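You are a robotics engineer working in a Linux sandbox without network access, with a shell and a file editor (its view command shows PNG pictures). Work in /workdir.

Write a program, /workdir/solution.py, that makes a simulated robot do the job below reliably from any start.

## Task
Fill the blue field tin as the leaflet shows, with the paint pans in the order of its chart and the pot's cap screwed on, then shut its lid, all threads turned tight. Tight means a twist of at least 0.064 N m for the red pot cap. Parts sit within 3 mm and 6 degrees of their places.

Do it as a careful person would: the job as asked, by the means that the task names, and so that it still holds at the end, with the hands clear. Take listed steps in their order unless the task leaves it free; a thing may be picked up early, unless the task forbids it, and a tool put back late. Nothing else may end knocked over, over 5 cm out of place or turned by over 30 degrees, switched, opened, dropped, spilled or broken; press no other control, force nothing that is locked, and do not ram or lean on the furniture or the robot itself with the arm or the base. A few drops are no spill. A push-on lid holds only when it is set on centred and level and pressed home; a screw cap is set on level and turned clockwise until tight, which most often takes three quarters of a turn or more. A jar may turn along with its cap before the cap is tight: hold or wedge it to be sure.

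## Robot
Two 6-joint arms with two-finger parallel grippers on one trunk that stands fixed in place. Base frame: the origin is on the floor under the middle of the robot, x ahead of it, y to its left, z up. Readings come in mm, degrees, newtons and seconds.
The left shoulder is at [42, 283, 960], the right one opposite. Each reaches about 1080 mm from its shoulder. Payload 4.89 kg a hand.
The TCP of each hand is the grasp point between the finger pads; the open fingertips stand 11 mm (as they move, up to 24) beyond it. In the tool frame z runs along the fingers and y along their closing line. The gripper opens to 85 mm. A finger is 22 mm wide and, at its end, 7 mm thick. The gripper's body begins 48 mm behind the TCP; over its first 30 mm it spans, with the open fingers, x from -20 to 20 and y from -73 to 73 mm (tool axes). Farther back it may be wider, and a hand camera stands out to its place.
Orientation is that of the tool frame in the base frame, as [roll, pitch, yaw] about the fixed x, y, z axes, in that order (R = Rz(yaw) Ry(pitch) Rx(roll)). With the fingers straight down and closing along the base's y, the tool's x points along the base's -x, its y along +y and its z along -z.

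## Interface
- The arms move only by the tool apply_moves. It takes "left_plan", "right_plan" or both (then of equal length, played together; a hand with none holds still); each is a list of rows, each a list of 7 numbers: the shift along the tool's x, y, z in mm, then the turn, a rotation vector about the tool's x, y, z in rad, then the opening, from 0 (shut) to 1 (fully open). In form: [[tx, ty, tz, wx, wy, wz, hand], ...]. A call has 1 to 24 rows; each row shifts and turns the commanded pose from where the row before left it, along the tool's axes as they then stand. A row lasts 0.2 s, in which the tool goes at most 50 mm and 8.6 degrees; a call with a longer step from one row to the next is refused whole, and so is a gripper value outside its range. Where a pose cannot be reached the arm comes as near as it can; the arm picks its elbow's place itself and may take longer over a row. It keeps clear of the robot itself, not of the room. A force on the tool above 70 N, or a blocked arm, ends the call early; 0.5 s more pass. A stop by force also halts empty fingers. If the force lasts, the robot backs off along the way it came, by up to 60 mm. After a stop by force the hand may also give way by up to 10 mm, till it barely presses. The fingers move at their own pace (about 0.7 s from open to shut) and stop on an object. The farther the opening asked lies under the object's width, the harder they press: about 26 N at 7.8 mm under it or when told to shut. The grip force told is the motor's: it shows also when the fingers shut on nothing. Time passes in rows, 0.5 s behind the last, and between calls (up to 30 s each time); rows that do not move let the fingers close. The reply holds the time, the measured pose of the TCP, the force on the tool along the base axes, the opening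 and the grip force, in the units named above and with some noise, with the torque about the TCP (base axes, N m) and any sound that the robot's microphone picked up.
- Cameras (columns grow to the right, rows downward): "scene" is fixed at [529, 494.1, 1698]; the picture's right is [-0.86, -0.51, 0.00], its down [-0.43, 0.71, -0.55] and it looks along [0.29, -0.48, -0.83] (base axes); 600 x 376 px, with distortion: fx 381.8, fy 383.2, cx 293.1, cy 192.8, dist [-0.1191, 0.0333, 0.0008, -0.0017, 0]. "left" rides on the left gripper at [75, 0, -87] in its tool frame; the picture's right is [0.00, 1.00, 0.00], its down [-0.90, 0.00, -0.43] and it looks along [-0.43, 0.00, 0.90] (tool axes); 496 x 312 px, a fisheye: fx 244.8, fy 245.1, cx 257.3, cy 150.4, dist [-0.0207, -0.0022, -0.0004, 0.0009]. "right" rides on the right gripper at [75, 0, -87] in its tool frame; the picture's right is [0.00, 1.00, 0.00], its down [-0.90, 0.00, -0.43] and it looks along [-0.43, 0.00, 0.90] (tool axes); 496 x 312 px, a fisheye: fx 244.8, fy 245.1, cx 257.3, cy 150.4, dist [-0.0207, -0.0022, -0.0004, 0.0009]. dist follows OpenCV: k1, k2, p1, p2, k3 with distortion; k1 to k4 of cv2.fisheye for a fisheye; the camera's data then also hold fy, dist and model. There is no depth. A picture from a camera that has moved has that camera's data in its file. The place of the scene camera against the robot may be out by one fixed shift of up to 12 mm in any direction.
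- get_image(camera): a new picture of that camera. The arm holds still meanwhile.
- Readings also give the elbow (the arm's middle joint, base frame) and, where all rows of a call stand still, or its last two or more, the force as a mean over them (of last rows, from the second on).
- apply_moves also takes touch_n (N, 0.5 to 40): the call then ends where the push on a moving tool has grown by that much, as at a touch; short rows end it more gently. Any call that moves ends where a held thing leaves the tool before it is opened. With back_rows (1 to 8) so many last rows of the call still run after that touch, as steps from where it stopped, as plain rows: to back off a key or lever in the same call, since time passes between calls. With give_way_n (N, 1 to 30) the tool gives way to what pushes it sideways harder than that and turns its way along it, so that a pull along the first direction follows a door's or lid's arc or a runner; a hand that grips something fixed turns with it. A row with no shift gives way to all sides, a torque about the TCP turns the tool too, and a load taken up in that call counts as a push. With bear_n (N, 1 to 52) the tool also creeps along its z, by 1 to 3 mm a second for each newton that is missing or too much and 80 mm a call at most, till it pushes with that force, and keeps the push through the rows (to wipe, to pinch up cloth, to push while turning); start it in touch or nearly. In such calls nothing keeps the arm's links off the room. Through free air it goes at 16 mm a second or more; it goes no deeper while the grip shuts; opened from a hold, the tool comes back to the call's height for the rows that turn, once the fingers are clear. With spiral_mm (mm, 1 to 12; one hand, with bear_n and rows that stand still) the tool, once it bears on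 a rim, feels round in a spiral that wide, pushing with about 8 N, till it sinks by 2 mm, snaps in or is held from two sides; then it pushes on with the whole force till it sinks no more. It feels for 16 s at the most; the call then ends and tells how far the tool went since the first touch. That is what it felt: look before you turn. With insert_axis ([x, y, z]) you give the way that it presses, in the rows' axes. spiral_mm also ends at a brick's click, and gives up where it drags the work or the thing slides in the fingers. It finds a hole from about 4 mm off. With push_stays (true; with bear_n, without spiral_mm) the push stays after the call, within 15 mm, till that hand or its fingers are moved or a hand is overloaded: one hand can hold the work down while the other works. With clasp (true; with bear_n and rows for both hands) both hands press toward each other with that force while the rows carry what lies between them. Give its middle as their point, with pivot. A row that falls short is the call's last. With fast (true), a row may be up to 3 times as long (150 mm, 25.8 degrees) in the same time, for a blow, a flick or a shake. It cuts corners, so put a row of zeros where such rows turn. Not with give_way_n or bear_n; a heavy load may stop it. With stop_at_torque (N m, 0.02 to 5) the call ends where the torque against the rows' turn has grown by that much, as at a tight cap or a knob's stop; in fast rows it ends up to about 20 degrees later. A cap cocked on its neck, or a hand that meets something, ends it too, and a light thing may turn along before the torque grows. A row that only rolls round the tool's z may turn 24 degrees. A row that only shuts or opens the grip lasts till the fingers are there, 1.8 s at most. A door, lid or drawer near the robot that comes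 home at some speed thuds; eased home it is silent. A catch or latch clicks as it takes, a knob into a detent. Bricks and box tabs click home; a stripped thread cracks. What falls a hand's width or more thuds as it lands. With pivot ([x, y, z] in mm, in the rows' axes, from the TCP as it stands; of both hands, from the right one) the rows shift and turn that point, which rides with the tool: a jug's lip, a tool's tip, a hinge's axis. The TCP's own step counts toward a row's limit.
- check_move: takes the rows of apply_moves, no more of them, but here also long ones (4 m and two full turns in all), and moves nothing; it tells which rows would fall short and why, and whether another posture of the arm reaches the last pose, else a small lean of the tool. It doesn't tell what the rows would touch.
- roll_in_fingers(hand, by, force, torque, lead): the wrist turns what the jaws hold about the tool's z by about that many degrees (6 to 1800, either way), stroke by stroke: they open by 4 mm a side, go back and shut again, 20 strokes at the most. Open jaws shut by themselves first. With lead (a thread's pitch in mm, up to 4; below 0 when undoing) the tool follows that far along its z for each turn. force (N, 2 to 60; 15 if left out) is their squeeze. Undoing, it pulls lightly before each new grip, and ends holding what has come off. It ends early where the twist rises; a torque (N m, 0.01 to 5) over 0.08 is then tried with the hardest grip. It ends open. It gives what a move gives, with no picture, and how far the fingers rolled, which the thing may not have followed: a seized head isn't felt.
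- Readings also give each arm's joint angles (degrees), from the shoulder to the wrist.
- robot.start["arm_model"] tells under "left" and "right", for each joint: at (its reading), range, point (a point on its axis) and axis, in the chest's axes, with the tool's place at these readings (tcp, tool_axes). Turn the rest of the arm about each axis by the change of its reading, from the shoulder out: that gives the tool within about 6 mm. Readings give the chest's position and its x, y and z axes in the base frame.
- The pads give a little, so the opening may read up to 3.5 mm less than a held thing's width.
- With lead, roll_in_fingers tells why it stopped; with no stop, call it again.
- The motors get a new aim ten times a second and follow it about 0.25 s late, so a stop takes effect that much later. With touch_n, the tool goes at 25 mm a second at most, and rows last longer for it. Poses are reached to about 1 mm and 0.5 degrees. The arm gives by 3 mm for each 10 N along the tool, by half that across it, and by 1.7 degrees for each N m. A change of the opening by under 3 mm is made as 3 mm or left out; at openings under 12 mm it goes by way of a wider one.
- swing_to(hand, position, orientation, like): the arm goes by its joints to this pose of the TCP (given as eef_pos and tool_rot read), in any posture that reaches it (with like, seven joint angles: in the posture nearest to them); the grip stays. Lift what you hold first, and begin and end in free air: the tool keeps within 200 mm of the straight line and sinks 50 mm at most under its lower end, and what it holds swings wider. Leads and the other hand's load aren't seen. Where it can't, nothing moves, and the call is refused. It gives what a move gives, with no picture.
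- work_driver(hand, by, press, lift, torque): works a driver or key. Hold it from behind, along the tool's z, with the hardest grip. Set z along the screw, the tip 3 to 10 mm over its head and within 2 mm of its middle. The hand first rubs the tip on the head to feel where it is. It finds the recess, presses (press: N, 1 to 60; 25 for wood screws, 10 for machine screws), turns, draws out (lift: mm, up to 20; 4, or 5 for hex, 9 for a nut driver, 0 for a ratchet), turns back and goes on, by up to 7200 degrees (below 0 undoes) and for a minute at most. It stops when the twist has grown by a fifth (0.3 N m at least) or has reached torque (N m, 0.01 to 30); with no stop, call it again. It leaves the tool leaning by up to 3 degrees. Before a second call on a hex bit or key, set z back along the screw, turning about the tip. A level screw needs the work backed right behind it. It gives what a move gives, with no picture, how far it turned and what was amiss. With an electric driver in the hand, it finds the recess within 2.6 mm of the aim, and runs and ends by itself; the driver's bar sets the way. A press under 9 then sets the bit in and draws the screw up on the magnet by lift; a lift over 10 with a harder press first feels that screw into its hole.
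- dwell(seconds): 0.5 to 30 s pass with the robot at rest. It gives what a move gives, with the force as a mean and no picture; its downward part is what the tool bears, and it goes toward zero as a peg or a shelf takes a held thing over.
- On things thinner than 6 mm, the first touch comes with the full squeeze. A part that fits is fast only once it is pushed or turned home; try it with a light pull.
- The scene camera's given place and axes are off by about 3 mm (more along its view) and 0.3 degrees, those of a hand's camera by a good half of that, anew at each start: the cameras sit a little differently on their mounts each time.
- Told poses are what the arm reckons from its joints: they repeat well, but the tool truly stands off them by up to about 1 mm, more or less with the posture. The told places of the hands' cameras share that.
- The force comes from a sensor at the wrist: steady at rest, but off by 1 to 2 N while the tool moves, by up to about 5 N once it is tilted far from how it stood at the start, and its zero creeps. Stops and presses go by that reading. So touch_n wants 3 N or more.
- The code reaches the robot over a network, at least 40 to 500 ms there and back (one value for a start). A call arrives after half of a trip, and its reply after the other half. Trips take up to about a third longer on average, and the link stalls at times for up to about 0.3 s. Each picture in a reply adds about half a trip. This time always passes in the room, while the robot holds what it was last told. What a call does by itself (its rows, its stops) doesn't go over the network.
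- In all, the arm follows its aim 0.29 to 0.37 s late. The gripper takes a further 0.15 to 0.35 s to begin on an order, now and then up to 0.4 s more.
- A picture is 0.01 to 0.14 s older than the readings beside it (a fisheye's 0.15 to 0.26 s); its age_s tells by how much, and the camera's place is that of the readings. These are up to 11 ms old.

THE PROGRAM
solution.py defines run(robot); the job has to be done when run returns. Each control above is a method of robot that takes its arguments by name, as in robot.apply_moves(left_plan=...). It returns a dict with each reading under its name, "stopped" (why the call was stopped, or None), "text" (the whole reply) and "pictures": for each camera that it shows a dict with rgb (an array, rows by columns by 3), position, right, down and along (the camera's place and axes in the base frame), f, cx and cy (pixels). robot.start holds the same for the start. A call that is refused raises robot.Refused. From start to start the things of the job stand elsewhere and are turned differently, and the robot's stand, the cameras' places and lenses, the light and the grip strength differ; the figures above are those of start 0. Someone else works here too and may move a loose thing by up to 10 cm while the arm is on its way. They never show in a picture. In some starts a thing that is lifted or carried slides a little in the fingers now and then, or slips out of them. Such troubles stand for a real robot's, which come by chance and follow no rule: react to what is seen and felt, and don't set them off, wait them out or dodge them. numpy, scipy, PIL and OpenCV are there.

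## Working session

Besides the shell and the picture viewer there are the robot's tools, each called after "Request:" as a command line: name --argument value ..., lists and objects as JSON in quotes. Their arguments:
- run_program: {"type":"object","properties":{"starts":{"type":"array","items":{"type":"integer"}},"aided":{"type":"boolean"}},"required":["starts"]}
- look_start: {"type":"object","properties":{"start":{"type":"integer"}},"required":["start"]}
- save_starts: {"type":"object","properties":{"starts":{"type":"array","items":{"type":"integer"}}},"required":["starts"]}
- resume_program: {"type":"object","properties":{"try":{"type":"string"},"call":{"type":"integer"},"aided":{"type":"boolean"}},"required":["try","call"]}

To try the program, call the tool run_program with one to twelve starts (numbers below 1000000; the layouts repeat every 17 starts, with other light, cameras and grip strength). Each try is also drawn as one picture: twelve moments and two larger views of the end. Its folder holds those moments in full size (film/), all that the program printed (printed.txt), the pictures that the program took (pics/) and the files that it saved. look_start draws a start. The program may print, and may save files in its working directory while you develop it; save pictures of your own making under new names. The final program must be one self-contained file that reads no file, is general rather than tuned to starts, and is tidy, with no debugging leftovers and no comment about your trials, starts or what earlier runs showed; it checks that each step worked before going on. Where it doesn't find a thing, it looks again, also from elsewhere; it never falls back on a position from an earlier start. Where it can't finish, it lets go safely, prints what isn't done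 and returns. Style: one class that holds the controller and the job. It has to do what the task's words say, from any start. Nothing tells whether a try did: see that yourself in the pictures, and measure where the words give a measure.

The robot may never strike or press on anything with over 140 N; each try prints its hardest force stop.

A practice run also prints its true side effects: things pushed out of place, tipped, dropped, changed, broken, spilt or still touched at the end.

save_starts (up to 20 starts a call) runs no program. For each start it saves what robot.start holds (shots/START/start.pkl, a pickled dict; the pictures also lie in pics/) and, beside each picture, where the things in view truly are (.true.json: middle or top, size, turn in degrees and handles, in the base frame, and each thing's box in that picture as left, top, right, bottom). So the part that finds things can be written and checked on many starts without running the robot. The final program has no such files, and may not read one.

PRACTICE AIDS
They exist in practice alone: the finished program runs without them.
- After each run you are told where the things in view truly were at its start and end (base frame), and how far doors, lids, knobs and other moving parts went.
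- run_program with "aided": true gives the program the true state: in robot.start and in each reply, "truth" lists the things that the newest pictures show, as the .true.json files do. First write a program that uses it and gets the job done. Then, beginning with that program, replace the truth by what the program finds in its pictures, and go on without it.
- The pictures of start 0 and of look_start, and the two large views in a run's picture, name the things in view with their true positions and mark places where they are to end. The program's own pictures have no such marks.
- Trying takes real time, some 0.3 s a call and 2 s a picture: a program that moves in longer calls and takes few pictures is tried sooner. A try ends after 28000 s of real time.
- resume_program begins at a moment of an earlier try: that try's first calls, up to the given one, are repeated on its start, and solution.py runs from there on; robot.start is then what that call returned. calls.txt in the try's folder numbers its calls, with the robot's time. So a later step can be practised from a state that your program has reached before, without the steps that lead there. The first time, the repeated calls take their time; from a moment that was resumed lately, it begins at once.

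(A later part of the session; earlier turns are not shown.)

```bash
cd /workdir && sed -n 1,330p src/job.py
```

```text
HANDS = {"left": 1, "right": -1}
CARRY = 34.0
FOUND = 0.5
STROKE = 80.0
SEATED = 1.8


class Setback(Exception):
    """A step did not go as it should; the text tells what was seen or felt."""


class Packer:
    def __init__(self, robot):
        self.robot = robot
        self.arms = {}
        for name, side in HANDS.items():
            shoulder = np.add(robot.start["chest position"], robot.start["arm_model"][name]["point"][0])
            self.arms[name] = SimpleNamespace(name=name, side=side, shoulder=shoulder, opening=85.0,
                                              error=np.eye(4), level=None, load=None, held=None)
        self.read(robot.start)
        for arm in self.arms.values():
            arm.aim = arm.tool
            arm.mount = inverse(arm.tool) @ camera_pose(robot.start["pictures"][arm.name])
        self.tin = self.mat = self.arm = None
        self.fixtures, self.things, self.slots = [], [], make_slots()
        self.shut = False

    # ---- moving and looking ----

    def read(self, reply):
        self.reply = reply
        for name, arm in self.arms.items():
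            rotation = Rotation.from_euler("xyz", reply[name + "_tool_rot"], degrees=True).as_matrix()
            arm.tool, arm.width = pose(reply[name + "_eef_pos"], rotation), reply[name + "_grip_width"]

    def move(self, arm, *path, step=40.0, degrees=8.0, rest=0, **options):
        """Moves the hand through the poses, halting at each. Tells whether it got there without a stop."""
        poses = [arm.aim]
        for k, target in enumerate(path):
            poses += poses[-1:] * (k > 0) + between(poses[-1], target, step, degrees)
        return self.play(arm, poses[1:] + poses[-1:] * rest, **options)

    def play(self, arm, poses, **options):
        """Sends one row for each pose."""
        steps = [untwist(inverse(a) @ b) for a, b in zip([arm.aim] + poses, poses)]
        rows = [[*map(float, d[:3]), *map(float, np.radians(d[3:])), float(arm.opening) / 85] for d in steps]
        for k in range(0, len(rows), 24):
            self.read(self.robot.apply_moves(**{arm.name + "_plan": rows[k:k + 24]}, **options))
            if self.reply["stopped"] or "out of reach" in self.reply["text"]:
                arm.aim = arm.tool
                return False
        arm.aim = arm.tool if "bear_n" in options else poses[-1]
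        return True

    def go(self, arm, *path, **options):
        if not self.move(arm, *path, **options):
            raise Setback(f"the {arm.name} hand did not get through: {self.reply['stopped'] or 'out of reach'}")

    def trim(self, arm):
        """Takes out what the hand is off from its aim."""
        target = arm.aim
        for _ in range(2):
            error = untwist(inverse(arm.tool) @ target)
            if np.linalg.norm(error[:3]) < 0.5 and np.linalg.norm(error[3:]) < 0.7:
                break
            arm.aim = arm.tool
            self.go(arm, target, rest=1)

    def set_grip(self, arm, opening):
        arm.opening = min(85.0, opening)
        self.move(arm, rest=1)

    def look(self, arm):
        picture = self.robot.get_image(camera=arm.name)["pictures"][arm.name]
        view = make_view(picture, camera_pose(picture) @ inverse(arm.mount), arm.width, arm.error)
        view.mat = self.mat and mat_colour(view, self.mat, self.blocks(self.things))
        self.log(arm, picture)  #dev
        return view

    def look_from(self, arm, T, opening=85.0):
        """Takes a picture from the pose, or from the nearest one that is within reach and clear."""
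        arm.opening = opening
        for _ in range(40):
            if not self.reaches(arm, T):
                T = shifted(T, 8 * unit((arm.shoulder - T[:3, 3]) * [1, 1, 0]))
            elif self.tin is not None and gap(moved_boxes(T, gripper_boxes(opening)), self.obstacles(arm.load)) < 8:
                T = shifted(T, 8 * Z)
        self.travel(arm, T)
        return self.look(arm)

    def reaches(self, arm, T):
        """Whether the arm, with its elbow up, reaches a pose with something to spare."""
        z = T[:3, 2]
        wrist = T[:3, 3] - 242 * z - arm.shoulder
        heading = np.arctan2(wrist[1], wrist[0]) + arm.side * np.arcsin(min(1, 133.9 / np.hypot(*wrist[:2])))
        across = np.array([-np.sin(heading), np.cos(heading), 0])
        link = wrist - 99.7 * unit(np.cross(z, across))
        yaw = lean_and_yaw(T)[1]
        return (np.linalg.norm(np.cross(link, across)) < 808 and abs(yaw) < 170
                and abs(yaw - np.degrees(heading)) < 160)

    def blocks(self, things):
        """The boxes of the tin and of some parts."""
        return np.vstack([moved_boxes(self.tin, TIN_BOXES), *(moved_boxes(t.pose, KINDS[t.kind].box) for t in things)])

    def obstacles(self, *without):
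        others = [t for t in self.things if not any(t is w for w in without)]
        return np.vstack([self.blocks(others), *self.fixtures])

    def travel(self, arm, target):
        """Goes to a pose by the first of some ways that keeps the hand and its load clear of everything known."""
        if self.tin is None:
            return self.go(arm, target, rest=2)
        body, world = gripper_boxes(max(arm.opening, arm.width)), self.obstacles(arm.load)
        if arm.load:
            body = np.vstack([body, moved_boxes(arm.held, KINDS[arm.load.kind].box)])

        def clearance(T):
            return gap(moved_boxes(T, body), world)

        def in_front(T):
            return shifted(T, -max(0, apply(inverse(self.tin), T[:3, 3])[0] + 20) * self.tin[:3, 0])

        start = arm.aim
        need = min(6, clearance(start), clearance(target)) - 0.5
        for rise in (None, 0, 30, 70, 130):
            top = max(start[2, 3], target[2, 3]) + (rise or 0)
            a, b = (T if rise is None else pose([*T[:2, 3], top], T[:3, :3]) for T in (start, target))
            for detour in ([], [in_front(a)], [in_front(b)], [in_front(a), in_front(b)]):
                path = [start, a, *detour, b, target]
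                path = [q for p, q in zip(path, path[1:]) if not np.allclose(p, q)] or [target]
                poses = [T for p, q in zip([start] + path, path) for T in between(p, q, 8, 5)]
                if all(clearance(T) > need and (self.reaches(arm, T) or not self.reaches(arm, start)) for T in poses):
                    return self.go(arm, *path, step=30 if arm.load else 40, rest=2)
        raise Setback(f"the {arm.name} hand has no free way")

    def use(self, arm):
        """Makes room for one arm and takes over the height of the mat as that arm has felt it."""
        if self.arm is not None and self.arm is not arm:
            self.travel(self.arm, self.waiting_pose(self.arm))
        self.arm = arm
        if arm.level is not None:
            self.tin[2, 3] = self.mat.pose[2, 3] = arm.level

    def waiting_pose(self, arm):
        return self.mat.pose @ downward([-90, 340 * arm.side, 160])

    # ---- finding things ----

    def in_tin(self, T):
        return bool((np.abs(apply(inverse(self.tin), T[:3, 3])[:2]) < [62, 117]).all())

    def set_tin(self, tin):
        for thing in self.things:
            if self.in_tin(thing.pose):
                thing.pose = tin @ inverse(self.tin) @ thing.pose
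        self.tin = tin

    def search_tin(self, arm):
        """Looks for the tin from high up, from several places if need be."""
        height = arm.level or 760
        for x, y in ((640, 60), (600, -40), (700, 150), (520, 60), (720, -60)):
            found = find_tin(self.look_from(arm, downward([x, y * arm.side, height + 320]), arm.opening), height)
            self.note("search tin", found.support)  #dev
            if found.support > FOUND:
                found.pose[2, 3] = arm.level or found.pose[2, 3]
                return self.set_tin(found.pose)
        raise Setback("the tin is not to be seen")

    def track_tin(self, arm, view, spread=3.0, height=0.01):
        """Measures the tin's pose anew; fails if it is not where it was."""
        blocks = self.blocks(self.things)[len(TIN_BOXES):]
        found = fit(TIN_EDGES, self.tin, [view], [spread, spread, height, 0.01, 0.01, spread / 2],
                    (5, 3, 2, 1.5, 1, 1), blocks)
        self.note("tin", found.support, untwist(inverse(self.tin) @ found.pose)[[0, 1, 5]])  #dev
        if found.support > FOUND:
            self.set_tin(found.pose)
        return found.support > FOUND

    def calibrate_arm(self, arm):
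        """Measures how the hand's camera sits, and feels the height of the tin's floor. Fails if the tin moves."""
        views = []
        for y, z, yaw in ((20, 180, 0), (10, 75, 85), (10, 75, 0), (10, 75, -85)):
            views.append(self.look_from(arm, self.tin @ downward([-20, y * arm.side, z], yaw), 38))
            if not self.track_tin(arm, views[-1], 6, 5):
                return False
        tin, _, support = calibrate(views, self.tin, False)
        spot = tin @ downward([-27, 0.8, FLOOR + fingertip(38)])
        self.go(arm, shifted(spot, 45 * Z), shifted(spot, 12 * Z), rest=1)
        touched = not self.move(arm, shifted(spot, -10 * Z), step=1.5, touch_n=4)
        tin[2, 3] = arm.tool[2, 3] - fingertip(arm.width) - FLOOR
        self.go(arm, shifted(spot, 45 * Z))
        self.tin, arm.error, support = calibrate(views, tin, True)
        self.note("calibrated", untwist(self.tin), untwist(arm.error), support)  #dev
        views.append(self.look_from(arm, self.tin @ downward([-30, -30 * arm.side, 140])))
        if not (touched and support > FOUND and self.track_tin(arm, views[-1])):
            return False
        arm.level, arm.chart = self.tin[2, 3], (self.tin.copy(), [views[0], views[-1]])
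        return True

    def survey_views(self, arm, frame, again=0):
        places = ([(-30, 200, 175, 0), (-30, 370, 175, 0), (30, 285, 175, 0)],
                  [(0, 190, 140, -50), (60, 260, 140, 60), (0, 440, 160, 0), (-50, 300, 140, 0)],
                  [(-50, 60, 190, 0), (50, 200, 170, -70), (40, 420, 170, 40), (-60, 480, 200, 0)])[again % 3]
        return [self.look_from(arm, frame @ downward([x, y * arm.side, z], yaw * arm.side)) for x, y, z, yaw in places]

    def take_stock(self, arm, views):
        """Replaces what is known of the loose parts on this arm's side by what the views show."""
        views, blocks = [v for v in views if v.mat is not None], self.blocks([])
        seen = []
        for view in views:
            for spot in spots(view, self.mat, np.arange(-160, 135, 1.25), arm.side * np.arange(0, 500, 1.25), blocks):
                if spot.width > 8 and 15 < spot.length < 190 and not self.in_tin(pose(spot.point)) and all(
                        np.linalg.norm(spot.point - s.point) > 6 for s in seen):
                    seen.append(spot)
        found = [recognise("brush", brush_guesses(s, self.mat), views, blocks) for s in seen
                 if s.length > 80 and s.width < 35]
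        found += [recognise(kind, guesses(kind, s, self.mat), views, blocks) for s in seen if s.length < 62
                  for kind in KINDS if kind != "brush"]
        self.things = [t for t in self.things if self.in_tin(t.pose) or self.nearest_arm(t) is not arm]
        for thing in sorted(found, key=lambda f: -f.evidence):
            if thing.support > FOUND and thing.evidence > 8:
                self.add(thing, views)

    def add(self, thing, views):
        """Takes up a newly seen part, unless a known one lies there."""
        shape = moved_boxes(thing.pose, KINDS[thing.kind].box)
        if self.things and gap(shape, self.blocks(self.things)[len(TIN_BOXES):]) < -5:
            return
        if thing.kind != "pan" and any(t.kind == thing.kind for t in self.things):
            return
        self.refit(thing, views)
        self.things.append(thing)
        self.note("found", thing.kind, apply(inverse(self.tin), thing.pose[:3, 3]), tilt_of(thing.pose), thing.support)  #dev

    def refit(self, thing, views):
        """Measures the pose of a lying part anew, helped by what it must be lying on."""
        edges, blocks = KINDS[thing.kind].edges, self.blocks([t for t in self.things if t is not thing])
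        reaches = (5, 3, 2, 1.5, 1, 1)
        best = fit(edges, thing.pose, views, [3, 3, 1.5, 4, 4, 6], reaches, blocks)
        thing.flat = thing.kind == "brush"
        if not thing.flat and not self.in_tin(thing.pose):
            best.evidence -= 8 + 0.2 * abs(best.evidence)
            for T, flat in [*rests(thing.kind, best.pose, self.mat), *rests(thing.kind, thing.pose, self.mat)]:
                found = fit(edges, T, views, [3, 3, 0.1, 0.1, 0.1, 6] if flat else [3, 3, 0.3, 2, 2, 6], reaches, blocks)
                found.evidence += 5 * flat
                if found.evidence > best.evidence:
                    best, thing.flat = found, flat
        thing.pose, thing.support = best.pose, best.support
        paint = face_colour(thing.pose, 6, 1, views, blocks)
        thing.paint = thing.paint if paint is None else paint

    def nearest_arm(self, thing):
        return self.arms["left" if apply(inverse(self.mat.pose), thing.pose[:3, 3])[1] > 0 else "right"]

    def prepare(self):
        """Finds the tin, the mat, the leaflet and the parts, and reads the chart in the lid."""
        left, right = self.arms.values()
        for arm in (right, left):
            self.go(arm, downward([460, 420 * arm.side, 1040]))
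        self.search_tin(left)
        frame, surveys = self.tin @ pose(40 * X), {}
        for arm in (left, right):
            self.arm = arm
            for attempt in itertools.count():
                if self.calibrate_arm(arm):
                    break
                if attempt == 3:
                    raise Setback("the tin could not be measured")
                self.search_tin(arm)
            surveys[arm.name] = self.survey_views(arm, frame)
            if arm is left:
                self.travel(arm, frame @ downward([-90, 340, 175]))
        views, blocks = sum(surveys.values(), []), self.blocks([])
        self.mat = SimpleNamespace(pose=frame, half=np.array([90, 330]))
        for view in views:
            view.mat = mat_colour(view, self.mat, blocks)
        self.mat = find_mat(views, frame, blocks)
        self.mat.pose[2, 3] = right.level
        self.fixtures = [box(-400, 600, -900, 900, -50, -MAT_THICKNESS, self.mat.pose),
                         box(*np.c_[-self.mat.half, self.mat.half].ravel(), -MAT_THICKNESS, 0, self.mat.pose),
                         *leaflet_boxes(views, self.mat, blocks)]
        for arm in (left, right):
            self.mat.pose[2, 3] = arm.level
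            self.take_stock(arm, surveys[arm.name])
        self.read_chart()
        for thing in self.things:
            if thing.kind == "brush":
                self.fixtures += [box(x - 4, x + 4, -12, 12, -12, 3, thing.pose) for x in (-50, 50)]

    def read_chart(self):
        for slot, (x, y, z) in zip(self.slots, SWATCHES):
            colours = []
            for tin, views in (arm.chart for arm in self.arms.values()):
                for view in views:
                    view.mat = mat_colour(view, self.mat, moved_boxes(tin, TIN_BOXES))
                colours.append(face_colour(tin @ lid_pose(LID_OPEN) @ pose([x, y, 0]), z, -1, views))
            colours = [c for c in colours if c is not None]
            if not colours:
                raise Setback("the chart in the lid could not be read")
            slot.swatch = np.mean(colours, axis=0)

    def part_for(self, slot):
        """The loose part that belongs in a slot; pans are shared out by their likeness to the chart."""
        loose = [t for t in self.things if t.kind == slot.kind and not any(s.thing is t for s in self.slots)]
        if slot.kind != "pan" or not loose:
            return loose[0] if loose else None
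        empty = [s for s in self.slots if s.kind == "pan" and s.thing is None]
        gaps = np.array([[min(5, colour_gap(t.paint, s.swatch)) for t in loose] for s in empty])
        for i, j in zip(*linear_sum_assignment(gaps ** 2)):
            if empty[i] is slot and gaps[i, j] < 4:
                self.note("colour gap", gaps[i, j], np.sort(gaps[i])[:2])  #dev
                return loose[j]

    # ---- planning ----

    def awkwardness(self, arm, T, opening, world, wanted, exits):
        """A cost for having the hand at a pose and leaving it by the given shifts; infinite if it cannot be done."""
        if lean_of(T) > 60 or not all(self.reaches(arm, shifted(T, d)) for d in (0, *exits)):
            return np.inf
        body = gripper_boxes(opening)
        clearance = min(gap(moved_boxes(shifted(T, d), body), world) for d in (0, *exits))
        if clearance < 0.3:
            return np.inf
        return 3 * max(0, wanted - clearance) + 0.1 * lean_of(T) + 0.005 * abs(lean_and_yaw(T)[1])

    def best_goal(self, arm, grip, width, goals, world):
        """The best of the poses, each with a cost, in which a part held by that grip could be set down."""
```

```bash
cd /workdir && sed -n 330,630p src/job.py; cat src/dev.py; cat my/t.py; cat my/ed.py; cat my/n.sh; cat build.sh
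```

```text
        """The best of the poses, each with a cost, in which a part held by that grip could be set down."""
        best = (np.inf, None)
        for cost, goal in goals:
            cost += 0.05 * lean_of(goal @ grip)
            if cost + 0.1 * lean_of(goal @ grip) < best[0]:
                cost += self.awkwardness(arm, goal @ grip, width + 5, world, 2, [15 * Z, 32 * Z])
                best = min(best, (cost, goal), key=lambda b: b[0])
        return best

    def plan(self, arm, thing, goals, crosswise, under=None):
        """The best way to take a part so that it can be set down in one of the goals; None if there is none."""
        kind, world = KINDS[thing.kind], self.obstacles(thing)
        world_at_goal = self.obstacles(thing, under)
        options = [(cost + 0.1 * lean_of(thing.pose @ S @ grip), n, S, grip, width)
                   for n, (cost, grip, width) in enumerate(grasps(thing.kind, crosswise)) for S in kind.alike
                   if lean_of(thing.pose @ S @ grip) <= 60]
        best, places = SimpleNamespace(cost=np.inf), {}
        for cost, n, S, grip, width in sorted(options, key=lambda o: o[0]):
            if cost >= best.cost:
                break
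            if n not in places:
                places[n] = self.best_goal(arm, grip, width, goals, world_at_goal)
            T = thing.pose @ S @ grip
            cost += places[n][0] - 0.1 * lean_of(T)
            for margin, extra in ((14, 0), (8, 2), (4, 5)):
                if cost + extra < best.cost:
                    total = cost + extra + self.awkwardness(arm, T, width + margin, world, 3,
                                                            [-20 * T[:3, 2], -45 * T[:3, 2], 20 * Z, 40 * Z])
                    if total < best.cost:
                        best = SimpleNamespace(cost=total, turned=S, grip=grip, width=width, opening=width + margin,
                                               goal=places[n][1])
        return best if best.cost < np.inf else None

    def goals(self, slot):
        place = self.tin @ slot.pose
        if slot.kind == "cap":
            place[:2, 3] = apply(self.under(slot).pose, 12 * Z)[:2]
        return [(0, place @ S) for S in KINDS[slot.kind].alike]

    def under(self, slot):
        """The pot, for the slot of the cap."""
        return next(s.thing for s in self.slots if s.kind == "pot") if slot.kind == "cap" else None

    def free_spot(self, arm, thing):
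        """A place on the mat, on this arm's side, with room to set a part down and take it up again."""
        world = np.vstack([self.blocks([t for t in self.things if t is not thing]), *self.fixtures[2:]])
        points = grid(self.mat.pose, np.arange(-70, 41, 10.0), arm.side * np.arange(150, 331, 10.0), 0).reshape(-1, 3)
        return max(points, key=lambda p: min(70, gap(box(-1, 1, -1, 1, 0, 99, pose(p))[None], world))
                   - 0.02 * np.linalg.norm(p - thing.pose[:3, 3]))

    def staging_goals(self, arm, thing, attitudes):
        """Poses in which to set a part aside; from a slant it drops onto its nearest face by itself."""
        spot, goals = self.free_spot(arm, thing), []
        for slant, axis, yaw, attitude in itertools.product((0, 15, 30), (X, -X, Y, -Y), range(0, 360, 30), attitudes):
            if slant or axis is X:
                R = turn(Z, yaw) @ turn(axis, slant) @ attitude
                goals.append((0.15 * slant, pose(spot + half_height(thing.kind, R) * Z, R)))
        return goals

    # ---- handling ----

    def choose_plan(self, arm, thing, slot):
        """A plan to take a part to its slot or, where one grip cannot do that, to a place from which it can be done."""
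        plan = self.plan(arm, thing, self.goals(slot), False, self.under(slot))
        direct = plan is not None
        for attitudes in ([np.eye(3)], [ON_SIDE, ON_SIDE.T]):
            plan = plan or self.plan(arm, thing, self.staging_goals(arm, thing, attitudes), True)
        if plan is None:
            raise Setback(f"the {slot.name} cannot be taken where it lies")
        plan.direct = direct
        self.note("PLAN", slot.name, arm.name, direct, plan.cost, "flat" * thing.flat, np.r_[lean_and_yaw(thing.pose @ plan.turned @ plan.grip)], np.r_[lean_and_yaw(plan.goal @ plan.grip)], plan.opening, inverse(plan.grip)[:3, 3])  #dev
        return plan

    def approach(self, arm, thing, slot):
        """Brings the hand over a part, looking again from near by. Gives the plan for taking it."""
        views = []

        def measure():
            before = thing.pose
            self.refit(thing, views)
            change = np.linalg.norm(untwist(inverse(before) @ thing.pose).reshape(2, 3), axis=1)
            self.note("close look", thing.support, "flat" * thing.flat, tilt_of(thing.pose), untwist(inverse(before) @ thing.pose))  #dev
            if thing.support < FOUND - 0.05 or change[0] > 10:
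                raise Setback(f"the {slot.name} is not where it was")
            if self.part_for(slot) is not thing:
                raise Setback(f"from near by the {slot.name} has another colour")
            return (change < [3, 5]).all()

        if not thing.flat:
            views += [self.look_from(arm, downward(thing.pose[:3, 3] + 85 * Z, yaw), 50) for yaw in (70, -70)]
            measure()
        for _ in range(3):
            plan = self.choose_plan(arm, thing, slot)
            arm.opening = plan.opening
            self.travel(arm, backed_off(thing.pose @ plan.turned @ plan.grip, 45))
            views.append(self.look(arm))
            if measure():
                return plan
        raise Setback(f"the {slot.name} cannot be measured")

    def pick(self, arm, thing, plan):
        target = thing.pose @ plan.turned @ plan.grip
        self.go(arm, backed_off(target, 18))
        self.go(arm, target, step=4, touch_n=6)
        self.trim(arm)
        self.set_grip(arm, plan.width - KINDS[thing.kind].squeeze)
        self.note("gripped", arm.width, self.reply[arm.name + "_grasp_force"], untwist(inverse(target) @ arm.tool))  #dev
        if not (self.holds(arm) and plan.width - 4.5 < arm.width < plan.width + 3):
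            self.set_grip(arm, plan.opening)
            raise Setback(f"the fingers did not shut well on the {thing.kind}")
        off = (inverse(arm.tool) @ target)[:3, 3]
        arm.load, arm.held = thing, shifted(inverse(plan.grip), off * [1, 0, 1])
        rise = self.tin[2, 3] + CARRY + half_height(thing.kind, thing.pose[:3, :3]) - thing.pose[2, 3]
        self.go(arm, shifted(arm.aim, max(rise, 15) * Z), step=15, rest=2)
        self.track_load(arm, self.look(arm))

    def holds(self, arm):
        return self.reply[arm.name + "_grasp_force"] > 1 and arm.width > arm.opening + 0.3

    def track_load(self, arm, view):
        """Measures how the held part sits between the fingers."""
        thing, frame = arm.load, view.tool
        down = -frame[2, :3] * [1, 0, 1]
        best = None
        for slid, swung in ((0, 0), (4, 0), (8, 0), (0, 15), (0, -15), (4, 15), (4, -15)):
            start = frame @ pose(arm.held[:3, 3] + slid * down, turn(Y, swung) @ arm.held[:3, :3])
            found = fit(KINDS[thing.kind].edges, start, [view], [2, 0.4, 0.5, 0.5, 3, 1], (5, 3, 2, 1.5, 1, 1),
                        axes=frame[:3, :3])
            if best is None or found.evidence > best.evidence + 4:
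                best = found
        self.note("held", best.support, untwist(inverse(frame) @ best.pose @ inverse(pose(rotation=arm.held[:3, :3]))) - [*arm.held[:3, 3], 0, 0, 0])  #dev
        if best.support < FOUND - 0.15:
            raise Setback("the part is not between the fingers as it should be")
        thing.pose, arm.held = best.pose, inverse(frame) @ best.pose

    def lower(self, arm, target, beyond=3.0):
        """Lowers the load till it touches, and tells how far above the target that was."""
        self.go(arm, pose([*target[:2, 3], arm.aim[2, 3]], target[:3, :3]))
        if self.move(arm, shifted(target, 7 * Z), step=5, touch_n=5):
            self.trim(arm)
            self.move(arm, shifted(target, -beyond * Z), step=1.5, touch_n=4)
        return self.height_over(arm, target)

    def height_over(self, arm, target):
        self.note("lowered", arm.tool[:3, 3] - target[:3, 3], self.reply[arm.name + "_contact_force"], lean_and_yaw(target)[1])  #dev
        if not self.holds(arm):
            raise Setback(f"the {arm.load.kind} has slipped out of the fingers")
        return arm.tool[2, 3] - target[2, 3]

    def feel_in(self, arm, target):
        """Lowers the load into its place; where it lands on a rim, tries again a little to each side."""
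        if self.lower(arm, target) < SEATED:
            return True
        for shift in (X, -X, Y, -Y):
            beside = shifted(target, 1.1 * target[:3, :3] @ shift * [1, 1, 0])
            self.go(arm, pose([*beside[:2, 3], arm.tool[2, 3] + 3], target[:3, :3]))
            self.move(arm, shifted(beside, -3 * Z), step=1.5, touch_n=4)
            if self.height_over(arm, target) < SEATED:
                return True
        return False

    def release(self, arm, rise=35.0):
        arm.load.pose = arm.tool @ arm.held
        self.set_grip(arm, arm.width + 5)
        arm.load = None
        self.go(arm, shifted(arm.aim, rise * Z), step=10, rest=2)

    def seat_for(self, arm, slot):
        """The pose of the hand that puts its load into the slot."""
        grip, goals = inverse(arm.held), []
        for _, goal in self.goals(slot):
            yaw = lean_and_yaw(goal @ grip)[1]
            wanted = lean_and_yaw(arm.aim)[1] if self.in_tin(arm.aim) else STROKE if slot.kind == "cap" else yaw
            goals.append((0.2 * abs(yaw - wanted), goal))
        _, goal = self.best_goal(arm, grip, arm.width, goals, self.obstacles(arm.load, self.under(slot)))
        if goal is None:
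            raise Setback(f"the {slot.name} does not go in as it is held")
        return goal @ grip

    def hover(self, arm, slot):
        """Brings the load over its slot, and measures both in one picture."""
        rise = max(CARRY - slot.pose[2, 3] + KINDS[slot.kind].size[2] / 2, 18)
        for _ in range(3):
            self.travel(arm, shifted(self.seat_for(arm, slot), rise * Z))
            view = self.look(arm)
            self.track_load(arm, view)
            if self.track_tin(arm, view):
                return
            self.search_tin(arm)
        raise Setback("the tin cannot be measured")

    def insert(self, arm, thing, slot):
        for attempt in range(2):
            self.hover(arm, slot)
            if self.feel_in(arm, self.seat_for(arm, slot)):
                break
            self.go(arm, shifted(arm.aim, 20 * Z), step=10)
        else:
            self.hover(arm, slot)
            if self.lower(arm, self.seat_for(arm, slot)) > 6:
                raise Setback(f"the {slot.name} does not go down into its place")
        if slot.kind == "cap":
            self.screw(arm, self.under(slot))
        self.release(arm)
        self.check(thing, slot, [self.look(arm)])

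    def screw(self, arm, pot):
        """Turns the held cap clockwise, stroke by stroke, till it twice holds against the twist."""
        width, stops = KINDS["cap"].size[0], 0
        for stroke in range(10):
            axis, yaw = pose(apply(arm.tool, arm.held[:3, 3])), lean_and_yaw(arm.aim)[1]
            path = [axis @ pose(rotation=turn(Z, -a)) @ inverse(axis) @ arm.aim for a in np.arange(0, yaw + STROKE, 6.6)]
            self.play(arm, path[1:25], bear_n=8, stop_at_torque=0.09)
            stops = stops + 1 if "torque" in (self.reply["stopped"] or "") else 0
            self.note("stroke", arm.tool[:3, 3] - self.tin[:3, 3], yaw - lean_and_yaw(arm.tool)[1], self.reply[arm.name + "_contact_force"], str(self.reply[arm.name + "_ft_torque"]), self.reply["stopped"])  #dev
            if stops == 2:
                return
            self.set_grip(arm, width + 10)
            self.go(arm, downward([*arm.tool[:2, 3], self.tin[2, 3] + 24.5 + fingertip(width)], STROKE))
            self.trim(arm)
            self.set_grip(arm, width - KINDS["cap"].squeeze)
            arm.held[:2, 3] = 0
        raise Setback("the cap does not get tight")

    def check(self, thing, slot, views):
        """Marks the slot as filled if the views show the part sitting in it."""
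        goal = min((goal for _, goal in self.goals(slot)), key=lambda g: np.linalg.norm(untwist(inverse(g) @ thing.pose)))
        blocks = self.blocks([t for t in self.things if t is not thing])
        found = fit(KINDS[thing.kind].edges, goal, views, [2, 2, 0.3, 2, 2, 4], (4, 3, 2, 1.5, 1, 1), blocks)
        off = untwist(inverse(goal) @ found.pose)
        self.note("check", found.support, off)  #dev
        thing.pose = found.pose
        slot.thing = thing

    def set_aside(self, arm, goal):
        target = goal @ inverse(arm.held)
        self.travel(arm, shifted(target, CARRY * Z))
        self.lower(arm, target, 8)
        self.release(arm)

    def bring(self, thing, slot):
        arm = self.nearest_arm(thing)
        self.use(arm)
        plan = self.approach(arm, thing, slot)
        self.pick(arm, thing, plan)
        if plan.direct:
            self.insert(arm, thing, slot)
        else:
            self.set_aside(arm, plan.goal)
            self.take_stock(arm, self.survey_views(arm, self.mat.pose))

    def let_go(self, arm):
        """After a setback: draws the hand back, and puts down on the mat whatever it still holds."""
        thing = arm.load
        if thing is not None and not self.holds(arm):
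            self.things = [t for t in self.things if t is not thing]
            arm.load = None
        self.move(arm, backed_off(arm.tool, 20), shifted(backed_off(arm.tool, 20), 20 * Z), step=10, touch_n=10)
        if arm.load is not None:
            R = (downward([0, 0, 0]) @ arm.held)[:3, :3]
            self.set_aside(arm, pose(self.free_spot(arm, thing) + half_height(thing.kind, R) * Z, R))

    def look_round(self, arm, again):
        """Looks anew at the tin and at this arm's side of the table."""
        self.use(arm)
        if not self.track_tin(arm, self.look_from(arm, self.tin @ downward([-30, 20 * arm.side, 170]))):
            self.search_tin(arm)
        self.take_stock(arm, self.survey_views(arm, self.mat.pose, again))

    def fill(self, slot):
        searches = 0
        for attempt in range(10):
            thing = self.part_for(slot)
            try:
                if thing is None:
                    for arm in sorted(self.arms.values(), key=lambda a: a is not self.arm):
                        if self.part_for(slot) is None:
                            self.look_round(arm, searches + 1)
                    searches += 1
                else:
                    self.bring(thing, slot)
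            except Setback as setback:
                print(f"Trying again: {setback}.")
                self.note("SETBACK", setback)  #dev
                self.let_go(self.arm)
                self.look_round(self.arm, 0)
            if slot.thing is not None:
                return
            if searches > 3:
                break
        raise Setback(f"the {slot.name} could not be {'put in' if thing else 'found'}")

    def run(self):
        self.prepare()
        for slot in self.slots:
            self.fill(slot)
            self.save(slot.name)  #dev


import pickle, time, os, traceback
np.set_printoptions(precision=1, suppress=True, linewidth=200)
T0 = time.time(); LOG = []; OUT = []; CALLS = [0]
def _note(self, *a):
    OUT.append('%4d %5.0f ' % (CALLS[0], self.reply.get('clock', 0)) + 'p%-3d ' % (len(LOG) - 1) + ' '.join('%.2f' % x if isinstance(x, float) else str(x).replace('array', '').replace('np.float64', '') for x in a))
def _log(self, arm, picture):
    LOG.append(dict(pic=picture, h=arm.name, w=arm.width, error=arm.error, mount=arm.mount, call=CALLS[0], truth=self.robot.truth, tin=self.tin, held=arm.held if arm.load else None,
                    things=[(t.kind, t.pose, t is arm.load) for t in self.things], mat=self.mat))
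def _save(self, name):
    os.makedirs('state', exist_ok=True)
    for a in self.arms.values(): a.chart = None
    pickle.dump({k: v for k, v in vars(self).items() if k != 'robot'}, open('state/%d.pkl' % CALLS[0], 'wb')); self.note('SAVED', name)
Packer.note, Packer.log, Packer.save = _note, _log, _save
class Spy:
    def __init__(s, r): s.r = r; s.start = r.start; s.Refused = r.Refused; s.truth = None
    def __getattr__(s, n):
        f = getattr(s.r, n)
        def g(**k):
            r = f(**k); CALLS[0] += 1; s.truth = r.get('truth')
            if r.get('stopped') and 'as much as was asked' not in r['stopped'] or 'sound' in r['text'].lower() or 'heard' in r['text'].lower(): OUT.append('%4d      REPLY %s' % (CALLS[0], ' | '.join(l for l in r['text'].split('\n') if not l.startswith(('left_', 'right_', 'chest', 'clock')))[:400]))
            return r
        return g
def run(robot):
    spy = Spy(robot)
    try:
        if RESUME:
            job = Packer.__new__(Packer); vars(job).update(pickle.load(open(RESUME[0], 'rb'))); job.robot = spy; CALLS[0] = RESUME[1]
            RESUME[2](job)
        else:
            job = Packer(spy); job.run()
    except Exception:
        OUT.append(traceback.format_exc()); print(traceback.format_exc()[-600:])
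    finally:
        pickle.dump(LOG, open('log.pkl', 'wb')); open('notes.txt', 'w').write('\n'.join(OUT) + '\n')
        print('real %.0f s, %d calls, %d pictures' % (time.time() - T0, CALLS[0], len(LOG)))
RESUME = None
import sys,pickle,json; sys.path.insert(0,'src')
from core import *
def V(run,n,mount=np.eye(4),w=None):
    d=pickle.load(open(f'{run}/{n}.pkl','rb'))
    p=d["pic"]; told=pose(p["position"],np.array([p["right"],p["down"],p["along"]]).T)
    return make_view(p,told@inverse(NOM),w or d.get("w",36),mount)
def overlay(v,edges,k=3,mask=None,win=None,reach=1.5):
    im=cv2.resize(v.rgb[:,:,::-1],None,fx=k,fy=k,interpolation=cv2.INTER_CUBIC)
    m=match(v,edges,reach,mask or ())
    if len(m[0]):
        for p,o,t in zip(project(v,m[0]),m[2],m[3]):
            c=(0,255,0) if t>.5 and abs(o)<.8 else (0,0,255) if t>.5 else (255,0,255)
            cv2.circle(im,tuple(np.round(((p+.5)*k-.5)*4).astype(int)),4,c,-1,shift=2)
    if win is not None:
        u=project(v,win[0]); r=win[1]; im=np.pad(im,((r*k,r*k),(r*k,r*k),(0,0)))
        u=np.clip(u,0,[495,311]); a,b=int(u[0]*k),int(u[1]*k); im=im[b:b+2*r*k,a:a+2*r*k]
    return im
def tile(ims,n):
    ims=list(ims)
    while len(ims)%n: ims.append(np.zeros_like(ims[0]))
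    return np.vstack([np.hstack(ims[i:i+n]) for i in range(0,len(ims),n)])
np.set_printoptions(precision=2,suppress=True,linewidth=200)
NOM=pose([75,0,-87],turn(Y,-25.5)@turn(Z,90))
CAL=pickle.load(open('my/cal.pkl','rb'))
TINE=np.vstack([hollow(rectangle(58.4,113.5),4,13.4,WHITE,5,8),(lambda o:o[o[:,0]<60])(solid(rectangle(61.3,116.2),0.8,13.4,-WHITE,5,8))])
def rect(v,T,xr,yr,z,res):
    x,y=np.meshgrid(np.arange(xr[1],xr[0],-res),np.arange(yr[1],yr[0],-res),indexing='ij')
    u=project(v,apply(T,np.stack([x,y,0*x+z],-1))).astype(np.float32)
    return cv2.remap(v.rgb.astype(np.float32),u[...,0],u[...,1],cv2.INTER_CUBIC),sample(v.mask,u)
def ticks(im,xr,yr,res,step=10):
    im=np.ascontiguousarray(np.clip(im,0,255).astype(np.uint8)[:,:,::-1])
    for y in range(-500,500,step):
        for x in range(-500,500,step):
            u,v=int(round((yr[1]-y)/res)),int(round((xr[1]-x)/res))
            if 0<=u<im.shape[1] and 0<=v<im.shape[0]:
                im[max(v-1,0):v+2,u]=im[v,max(u-1,0):u+2]=(0,0,255)
                if v<step/res: cv2.putText(im,str(y),(u-10,12),0,.4,(0,200,255),1)
                if u<step/res: cv2.putText(im,str(x),(2,v+4),0,.4,(0,200,255),1)
    return im
def bundle(edges_of,x,sd,items,reaches=(3,2,1.5,1,1,1),show=False):
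    """items: list of (view, mask); edges_of(x,i) gives world edges for item i"""
    x0=np.array(x,float); x=x0.copy(); sd=np.array(sd,float)
    for reach in reaches:
        Js,os,ts=[],[],[]
        for i,(v,m) in enumerate(items):
            E=edges_of(x,i); r=match(v,E,reach,v.mask if m is None else m)
            if r is None: continue
            p,n,o,t=r; idx=np.array([np.argmin(np.abs(E[:,:3]-a).sum(1)) for a in p])
            J=np.stack([(n*(edges_of(x+1e-4*e,i)[idx,:3]-p)).sum(1)/1e-4 for e in np.eye(len(x))],1)
            Js.append(J); os.append(o); ts.append(t)
        J,o,t=np.vstack(Js),np.concatenate(os),np.concatenate(ts); d=0*x
        for _ in range(4):
            w=t/(1+((o-J@d)/reach)**2)**2; H=(J.T*w)@J+np.diag(1/sd**2); d=np.linalg.solve(H,J.T@(w*o)-(x-x0)/sd**2)
        x=x+d
        if show: print(reach,x,np.median(np.abs(o-J@d)))
    return x,np.sqrt(np.diag(np.linalg.inv(H))),np.median(np.abs(o-J@d))
def tin_views():
    views=[]
    for key,(T,M) in CAL.items():
        h='left' if key.endswith('left') else 'right'; run=key[:-len(h)]
        names=[f'tin{k}' for k in (0,1,2,3,4,5,6,7,8,9,10,11,12,13)] if '004' in key else [f'{h}_tin{k}' for k in range(3)]
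        for n in names:
            v=V(run,n,M,85 if '004' in key else None); T2,s=fit(TINE,T,[v],[.3,.1,.01,.01,.01,.1],(1,1)); views.append((v,T2))
    return views

def load(run):
    D=pickle.load(open(run+'/data.pkl','rb')); out=[]; T={}
    for l in D['log']:
        a=D['arms'][l['h']]; v=make_view(l['pic'],camera_pose(l['pic'])@inverse(a['mount']),l['w'],a['error']); v.h=l['h']; v.tag=l['tag']; v.truth=l['truth']; v.log=l; out.append(v)
        for t in l['truth'] or []: T[t['name']]=t
    for t in D['truth'] or []: T.setdefault(t['name'],t)
    return out,D['arms'],T

def LOG(run):
    import glob
    run=glob.glob(f'runs/{run}*')[0] if not run.startswith('runs') else run
    out=[]
    for l in pickle.load(open(run+'/log.pkl','rb')):
        v=make_view(l['pic'],camera_pose(l['pic'])@inverse(l['mount']),l['w'],l['error']); v.l=l; out.append(v)
    return out
def show(v,k=2,tin=False,win=None,things=True):
    l=v.l; E=[placed(v.tool@l['held'] if held else T,KINDS[kind].edges) for kind,T,held in l['things']] if things else []
    if tin: E.append(placed(l['tin'],TIN_EDGES))
    if not E: E=[placed(pose([0,0,9000]),TIN_EDGES)]
    return overlay(v,np.vstack(E),k,win=win)
import re
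def replace_def(path, name, new, method=False):
    s=open(path).read(); ind='    ' if method else ''
    m=re.search(r'^%sdef %s\(.*?(?=^\n*(?:%s)(?:def |class |# ----|[A-Z_]+(?:, [A-Z_]+)* = )|\Z)'%(ind,name,ind+'|' if method else ''),s,re.S|re.M) if False else None
    i=s.index('\n%sdef %s('%(ind,name))+1
    lines=s[i:].split('\n'); n=1
    while n<len(lines) and (lines[n]=='' or lines[n].startswith(ind+' ')): n+=1
    while lines[n-1]=='': n-=1
    j=i+len('\n'.join(lines[:n]))
    open(path,'w').write(s[:i]+new.strip('\n')+s[j:])
def core(name,new): replace_def('src/core.py',name,new)
def job(name,new): replace_def('src/job.py',name,new,True)
def sub(path,a,b,n=1):
    path='src/%s.py'%path; s=open(path).read(); assert s.count(a)>=1,a; assert n==0 or s.count(a)==n,(s.count(a),a); open(path,'w').write(s.replace(a,b))
grep -v "found\|colour gap\|SAVED" runs/$1*/notes.txt | sed 's/stopped in row//; s/the commanded pose.*//' | cut -c1-${2:-170}
cd /workdir; cat src/core.py src/job.py src/dev.py $1 > solution.py; python -c "import ast;ast.parse(open('solution.py').read())"
```

```bash
cd /workdir && ls runs | tail -20 && sh my/n.sh 016_start31 150 | tail -130
```

```text
009_start14
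010_start14
011_start14
012_start14
013_start17
013_start20
013_start21
013_start23
013_start24
013_start25
013_start27
013_start32
013_start33
014_start17
014_start31
015_start17
016_start17
016_start21
016_start22
016_start31
 247   366 p49  lowered [-0.6  0.8  4.5] [-0.1, -0.5, 0.3] -89.62
 249   369 p49  lowered [0.8 1.  4.3] [-0.1, -0.3, 0.6] -89.62
 251   372 p49  lowered [-0.5 -1.4  0.6] [0.1, -0.1, 0.3] -89.62
 254   375 p50  check 0.72 [-0.1  0.   0.  -0.1 -0.1 -0.1]
 255   378 p50  PLAN paint pan 8 right True 11.34 flat [ 15.4  12.7  -0.  -50.5] [ 20.   -0.    0.  -90.1] 44.00 [ 0.1 -0.  25.3]
 257   382 p51  close look 0.85 flat 0.01 [-1.1 -0.1 -0.   0.  -0.   0.6]
 262   388 p51  gripped 30.00 28.60 [ 0.1  0.7 -0.8  0.  -0.1  0.3]
 264   390 p52  held 0.87 [-0.4 -0.  -0.2 -0.   1.   0.2]
 266   394 p53  held 0.67 [ 0.2 -0.  -0.1 -0.   0.5  0.1]
 266   394 p53  tin 0.75 [-1.  -0.1 -0.3]
 270   400 p53  lowered [ 0.3 -0.2  0.9] [1.0, -0.4, 0.9] -90.11
 273   404 p54  check 0.84 [ 0.1  0.9  0.   0.4 -0.  -0.3]
 274   408 p54  PLAN paint pan 9 left True 0.65 flat [  0.    0.   -0.  -40.6] [ 0.  -0.   0.  89.6] 44.00 [ 0.   0.  23.3]
 276   410 p55  close look 0.89 flat 0.00 [ 0.2  0.  -0.  -0.   0.  -1.7]
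 280   415 p55  gripped 30.00 28.10 [-0.1  0.3 -0.2 -0.4 -0.   0.2]
 282   417 p56  held 0.83 [-1.1 -0.  -0.3 -0.  -4.   0. ]
 284   422 p57  held 0.94 [-0.1 -0.  -0.1 -0.   1.8  0.1]
 284   422 p57  tin 0.85 [0.3 0.3 0.2]
 289   428 p57  lowered [ 0.  -0.6  0.7] [0.5, -0.5, 0.7] 89.91
 292   431 p58  check 0.88 [-0.1  0.1  0.  -0.3 -0.2 -0. ]
 293   435 p58  PLAN paint pan 10 right True 0.61 flat [ -0.   -0.    0.  -32.6] [ 0.  -0.   0.  89.8] 44.00 [ 0.   0.  23.3]
 295   437 p59  close look 0.82 flat 0.01 [-0.3 -0.3 -0.   0.  -0.   2.3]
 300   444 p59  gripped 30.00 28.30 [-0.2 -0.8  0.2 -0.  -0.1  0. ]
 302   446 p60  held 0.83 [-0.1 -0.  -0.1 -0.  -0.4  0.2]
 304   450 p61  held 0.67 [ -2.7  -0.   -0.2  -0.  -15.5  -0. ]
 304   450 p61  tin 0.74 [-0.1 -0.7 -0.1]
 304   450 p61  SETBACK the paint pan 10 does not go in as it is held
 311   463 p61  lowered [-0.3 -0.3 -2.2] [0.2, -0.1, 0.4] 0.00
 315   468 p62  tin 0.91 [-0.3  0.1 -0. ]
 321   475 p65  PLAN paint pan 10 right True 0.45 flat [-0.   0.   0.  -0.5] [ 0.  -0.   0.  89.7] 44.00 [ 0.   0.  23.3]
 323   480 p66  close look 0.78 flat 0.01 [-0.9 -0.4 -0.   0.  -0.  -0.2]
 326   485 p66  gripped 30.00 28.90 [ 0.   0.4  0.   0.2  0.2 -0.4]
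 328   486 p67  held 0.82 [ 0.3  0.  -0.2  0.  -0.4 -0.2]
 330   490 p68  held 0.56 [-0.1  0.  -0.   0.  -0.6 -0. ]
 330   490 p68  tin 0.71 [-0.1 -0.4  0.1]
 333   495 p68  lowered [ 0.4 -0.1  0.3] [0.2, -0.1, 0.9] 89.61
 336   498 p69  check 0.78 [-0.1  0.4  0.   0.3 -0.1 -0.2]
 336   498 p69  PLAN paint pan 11 right True 0.52 flat [  0.    0.   -0.  -13.6] [ 0.  -0.   0.  89.8] 44.00 [ 0.   0.  23.3]
 338   502 p70  close look 0.85 flat 0.00 [-0.4  0.2 -0.  -0.  -0.  -0.3]
 343   509 p70  gripped 30.00 28.80 [-0.2  0.3  0.1  0.4 -0.  -0.3]
 345   510 p71  held 0.84 [ 0.2  0.  -0.3  0.  -0.6 -0.2]
 347   514 p72  held 0.70 [ 0.1  0.   0.1 -0.  -0.2  0.2]
 347   514 p72  tin 0.61 [-0.  -0.5  0.3]
 351   520 p72  lowered [0.5 0.2 2.4] [0.8, 0.0, -0.9] 90.16
 353   522 p72  lowered [-0.1 -0.8  3.3] [0.1, -0.1, 0.6] 90.16
 355   525 p72  lowered [0.3 0.4 2.7] [0.7, -0.7, -0.9] 90.16
 357   527 p72  lowered [-1.7 -0.1  4.7] [-0.2, -0.2, 0.1] 90.16
 359   529 p72  lowered [1.1 0.3 2.7] [-0.4, 0.2, 0.7] 90.16
 362   532 p73  held 0.74 [-0.1  0.   0.1 -0.  -0.   0.1]
 362   532 p73  tin 0.65 [ 0.1 -0.3 -0. ]
 365   536 p73  lowered [0.5 0.4 2.7] [0.6, 0.2, 0.8] 90.19
 367   538 p73  lowered [-0.7 -1.3  4.5] [0.1, 0.2, 0.3] 90.19
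 369   541 p73  lowered [0.1 0.9 0.4] [-0.6, -0.6, 0.4] 90.19
 372   544 p74  check 0.79 [-0.3  1.7  0.  -0.7 -0.   0.9]
 373   548 p74  PLAN paint pan 12 left True 6.07 flat [  0.    0.   -0.  -74.4] [  0.   -0.    0.  -89.9] 44.00 [ 8.5  0.  23.3]
 375   551 p75  close look 0.92 flat 0.00 [ 0.3  0.1 -0.  -0.  -0.   0.1]
 378   555 p75  gripped 30.00 29.00 [ 0.   0.4 -0.1  0.2 -0.6 -0. ]
 380   557 p76  held 0.70 [-1.   0.6 -0.3  0.   0.3  0.3]
 380   557 p76  SETBACK the paint pan 12 does not go in as it is held
 386   568 p76  lowered [0.2 0.2 0.2] [-0.1, -0.4, -0.1] 0.00
 390   574 p77  tin 0.95 [ 0.7  1.8 -0.2]
 396   580 p80  PLAN paint pan 12 left True 5.70 flat [ 0.   0.  -0.   0.3] [ 0.  -0.   0.  89.9] 44.00 [-8.5  0.  23.3]
 398   589 p81  close look 0.92 flat 0.00 [ 0.4 -0.1 -0.  -0.   0.  -0.3]
 403   595 p81  gripped 30.00 28.80 [ 0.7  0.3 -0.4  0.1 -0.4  0.3]
 405   597 p82  held 0.99 [-0.4 -0.  -0.2 -0.  -1.   0.2]
 407   600 p83  held 0.88 [-0.2  0.   0.1 -0.  -0.5  0.1]
 407   600 p83  tin 0.71 [0.2 0.2 0. ]
 411   606 p83  lowered [-0.2 -0.   3. ] [-0.7, -0.5, 0.5] 90.18
 413   608 p83  lowered [ 0.3 -1.4  3.4] [-0.5, -0.4, 0.2] 90.18
 415   611 p83  lowered [0.1 0.9 3.1] [-0.1, -1.0, 0.3] 90.18
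 417   614 p83  lowered [-0.8  0.3  2.7] [0.4, -0.8, -1.0] 90.18
 419   616 p83  lowered [0.7 0.4 3.9] [-0.7, -0.4, -0.6] 90.18
 422   618 p84  held 0.81 [ 0. -0. -0. -0. -0.  0.]
 422   618 p84  tin 0.74 [-0.4 -0.1 -0. ]
 425   623 p84  lowered [ 0.2 -0.4  0.5] [-0.8, -0.5, 0.0] 90.20
 428   626 p85  check 0.85 [ 0.4  0.6  0.   0.1 -0.   0.2]
 428   626 p85  PLAN sponge left True 0.50 flat [-0. -0.  0.  9.] [ 0.  -0.   0.  89.9] 46.00 [ 0.   0.  21.9]
 430   629 p86  close look 0.85 flat 0.00 [-0.  -0.8 -0.  -0.  -0.  -0.3]
 433   633 p86  gripped 29.00 4.00 [-0.1 -0.2  0.2  0.2 -0.1  0.2]
 435   635 p87  held 1.00 [-2.3 -0.   3.8 -0.  -0.3  0. ]
 437   638 p88  held 1.00 [-0.1 -0.   0.  -0.   0.1  0.1]
 437   638 p88  tin 0.85 [ 0.3 -0.6 -0.1]
 442   645 p88  lowered [ 0.4  0.7 -1.1] [-0.3, -0.5, -0.2] 89.93
 445   648 p89  check 0.90 [-0.4 -0.   0.1 -0.   0.2  0.1]
 445   648 p89  PLAN dish left True 3.45 flat [-0.  -0.   0.   0.1] [ 0.  -0.   0.  89.8] 50.00 [ 0.   0.  22.2]
 447   652 p90  close look 0.96 flat 0.00 [ 0.3 -0.3 -0.   0.  -0.  -0.1]
 452   658 p90  gripped 36.00 28.60 [-0.2 -0.3  0.2  0.   0.3 -0.4]
 454   660 p91  held 0.83 [-0.3  0.7  0.  -0.  -1.3 -0. ]
 456   664 p92  held 0.73 [-0.   0.1 -0.  -0.   0.2 -0. ]
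 456   664 p92  tin 0.65 [-0.2  0.9  0.2]
 461   671 p92  lowered [-0.2 -0.5  0.1] [-0.1, -0.4, 0.5] 89.98
 464   675 p93  check 0.92 [ 0.9 -0.1  0.   0.4  0.2 -0.2]
 465   678 p93  PLAN pot right True 2.66 flat [  0.    0.   -0.  -42.3] [ 0. -0.  0. 90.] 46.00 [ 0.   0.  19.9]
 467   681 p94  close look 0.84 flat 0.00 [-0.2 -0.4 -0.  -0.   0.   0.3]
 472   687 p94  gripped 32.00 28.60 [-0.7 -0.5  0.   0.1 -0.   0.1]
 474   688 p95  held 0.76 [-0.6  0.3 -0.  -0.   0.6  0.6]
 476   692 p96  held 0.60 [-0.2 -0.  -0.2 -0.1  0.2  0.2]
 476   692 p96  tin 0.59 [ 1.7 -0.8 -0.4]
 481   699 p96  lowered [-0.6 -0.2  0.4] [-0.1, 0.1, 0.9] -89.57
 484   702 p97  check 0.76 [ 1.4 -0.  -0.  -0.1  0.2  0.8]
 484   702 p97  PLAN cap right True 0.08 flat [ -0.   -0.    0.  -15.2] [ 0.  -0.   0.  -0.4] 42.00 [ 0.   0.  21.7]
 486   707 p98  close look 0.92 flat 0.00 [-0.7  0.2  0.   0.  -0.   1. ]
 489   711 p98  gripped 28.10 28.60 [-0.2  0.4  0.1  0.5 -0.  -0.1]
 491   713 p99  held 0.82 [ 0.5  0.1 -0.2 -0.  -1.5 -0. ]
 494   720 p100 held 0.96 [-0.   0.2  0.1 -0.   0.3 -0. ]
 494   720 p100 tin 0.71 [-1.9 -0.  -0.1]
 498   725 p100 lowered [-0.2  0.1  3.9] [-0.5, -0.2, 1.5] 74.48
 500   727 p100 lowered [ 0.1 -0.7  3.6] [0.0, -0.3, 0.8] 74.48
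 502   730 p100 lowered [-0.2  0.7  3.8] [-0.3, -0.3, 1.5] 74.48
 504   732 p100 lowered [-0.6 -0.2  3.7] [-0.3, -0.2, 1.2] 74.48
 506   735 p100 lowered [0.8 0.4 3.3] [0.4, -0.4, 0.1] 74.48
 509   737 p101 held 0.94 [-0.   0.1  0.1 -0.  -0.  -0. ]
 509   737 p101 tin 0.76 [-0.  -0.4  0. ]
 514   744 p101 lowered [1.2 0.1 0.7] [-0.1, -0.7, 1.1] 74.51
 515   749 p101 stroke [ 27.9 -88.4  50.9] 151.81 [1.2, 0.1, 7.8] [0.02, 0.05, 0.01] None
 521   764 p101 stroke [ 28.9 -87.   46.5] 158.00 [-0.5, 0.7, 7.9] [0.12, -0.03, 0.01] None
 527   780 p101 stroke [ 28.8 -88.5  46.7] 158.40 [-1.2, 1.1, 8.8] [-0.01, 0.02, 0.03] None
 533      REPLY right joints allow a turn about the tool's z of: [170.0, -170.0] |  11 (right hand): the torque grew by the amount asked; 
 533   792 p101 stroke [ 27.9 -87.9  47.6] 60.30 [-0.8, -0.8, 0.4] [0.01, 0.08, -0.11]  11 (right hand): the torque grew by the amount asked; 
 537      REPLY right joints allow a turn about the tool's z of: [230.0, -110.0] |  3 (right hand): the torque grew by the amount asked; 
 537   799 p101 stroke [ 28.5 -88.4  48.3] 3.20 [0.1, -0.4, 1.3] [0.04, -0.01, -0.1]  3 (right hand): the torque grew by the amount asked; 
 540   803 p102 check 0.77 [ 1.2 -2.3 -0.1  0.  -0.1 -0.1]
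 541   806 p102 PLAN brush left True 4.46 flat [-0.6 -0.8  0.  89.7] [ 0.  -0.   0.  89.5] 25.00 [ 0.   0.  23.4]
 543   810 p103 close look 0.88 flat 0.96 [ 0.   1.   0.4 -0.  -0.   0.3]
 547   815 p103 gripped 10.90 27.00 [-0.1  0.1  0.3  0.2  0.4 -0.4]
 549   816 p104 held 0.86 [ 0.2  0.8 -0.1 -0.  -0.7  0.3]
 551   820 p105 held 0.84 [ 0.1  0.2 -0.1 -0.   0.3 -0.1]
 551   820 p105 tin 0.88 [0.3 0.8 0.3]
 555   826 p105 lowered [-0.7 -0.1 -0.7] [-1.2, -0.8, 0.1] 89.92
 558   829 p106 check 0.89 [-0.  -0.1 -0.   0.   0.8  0.1]
```

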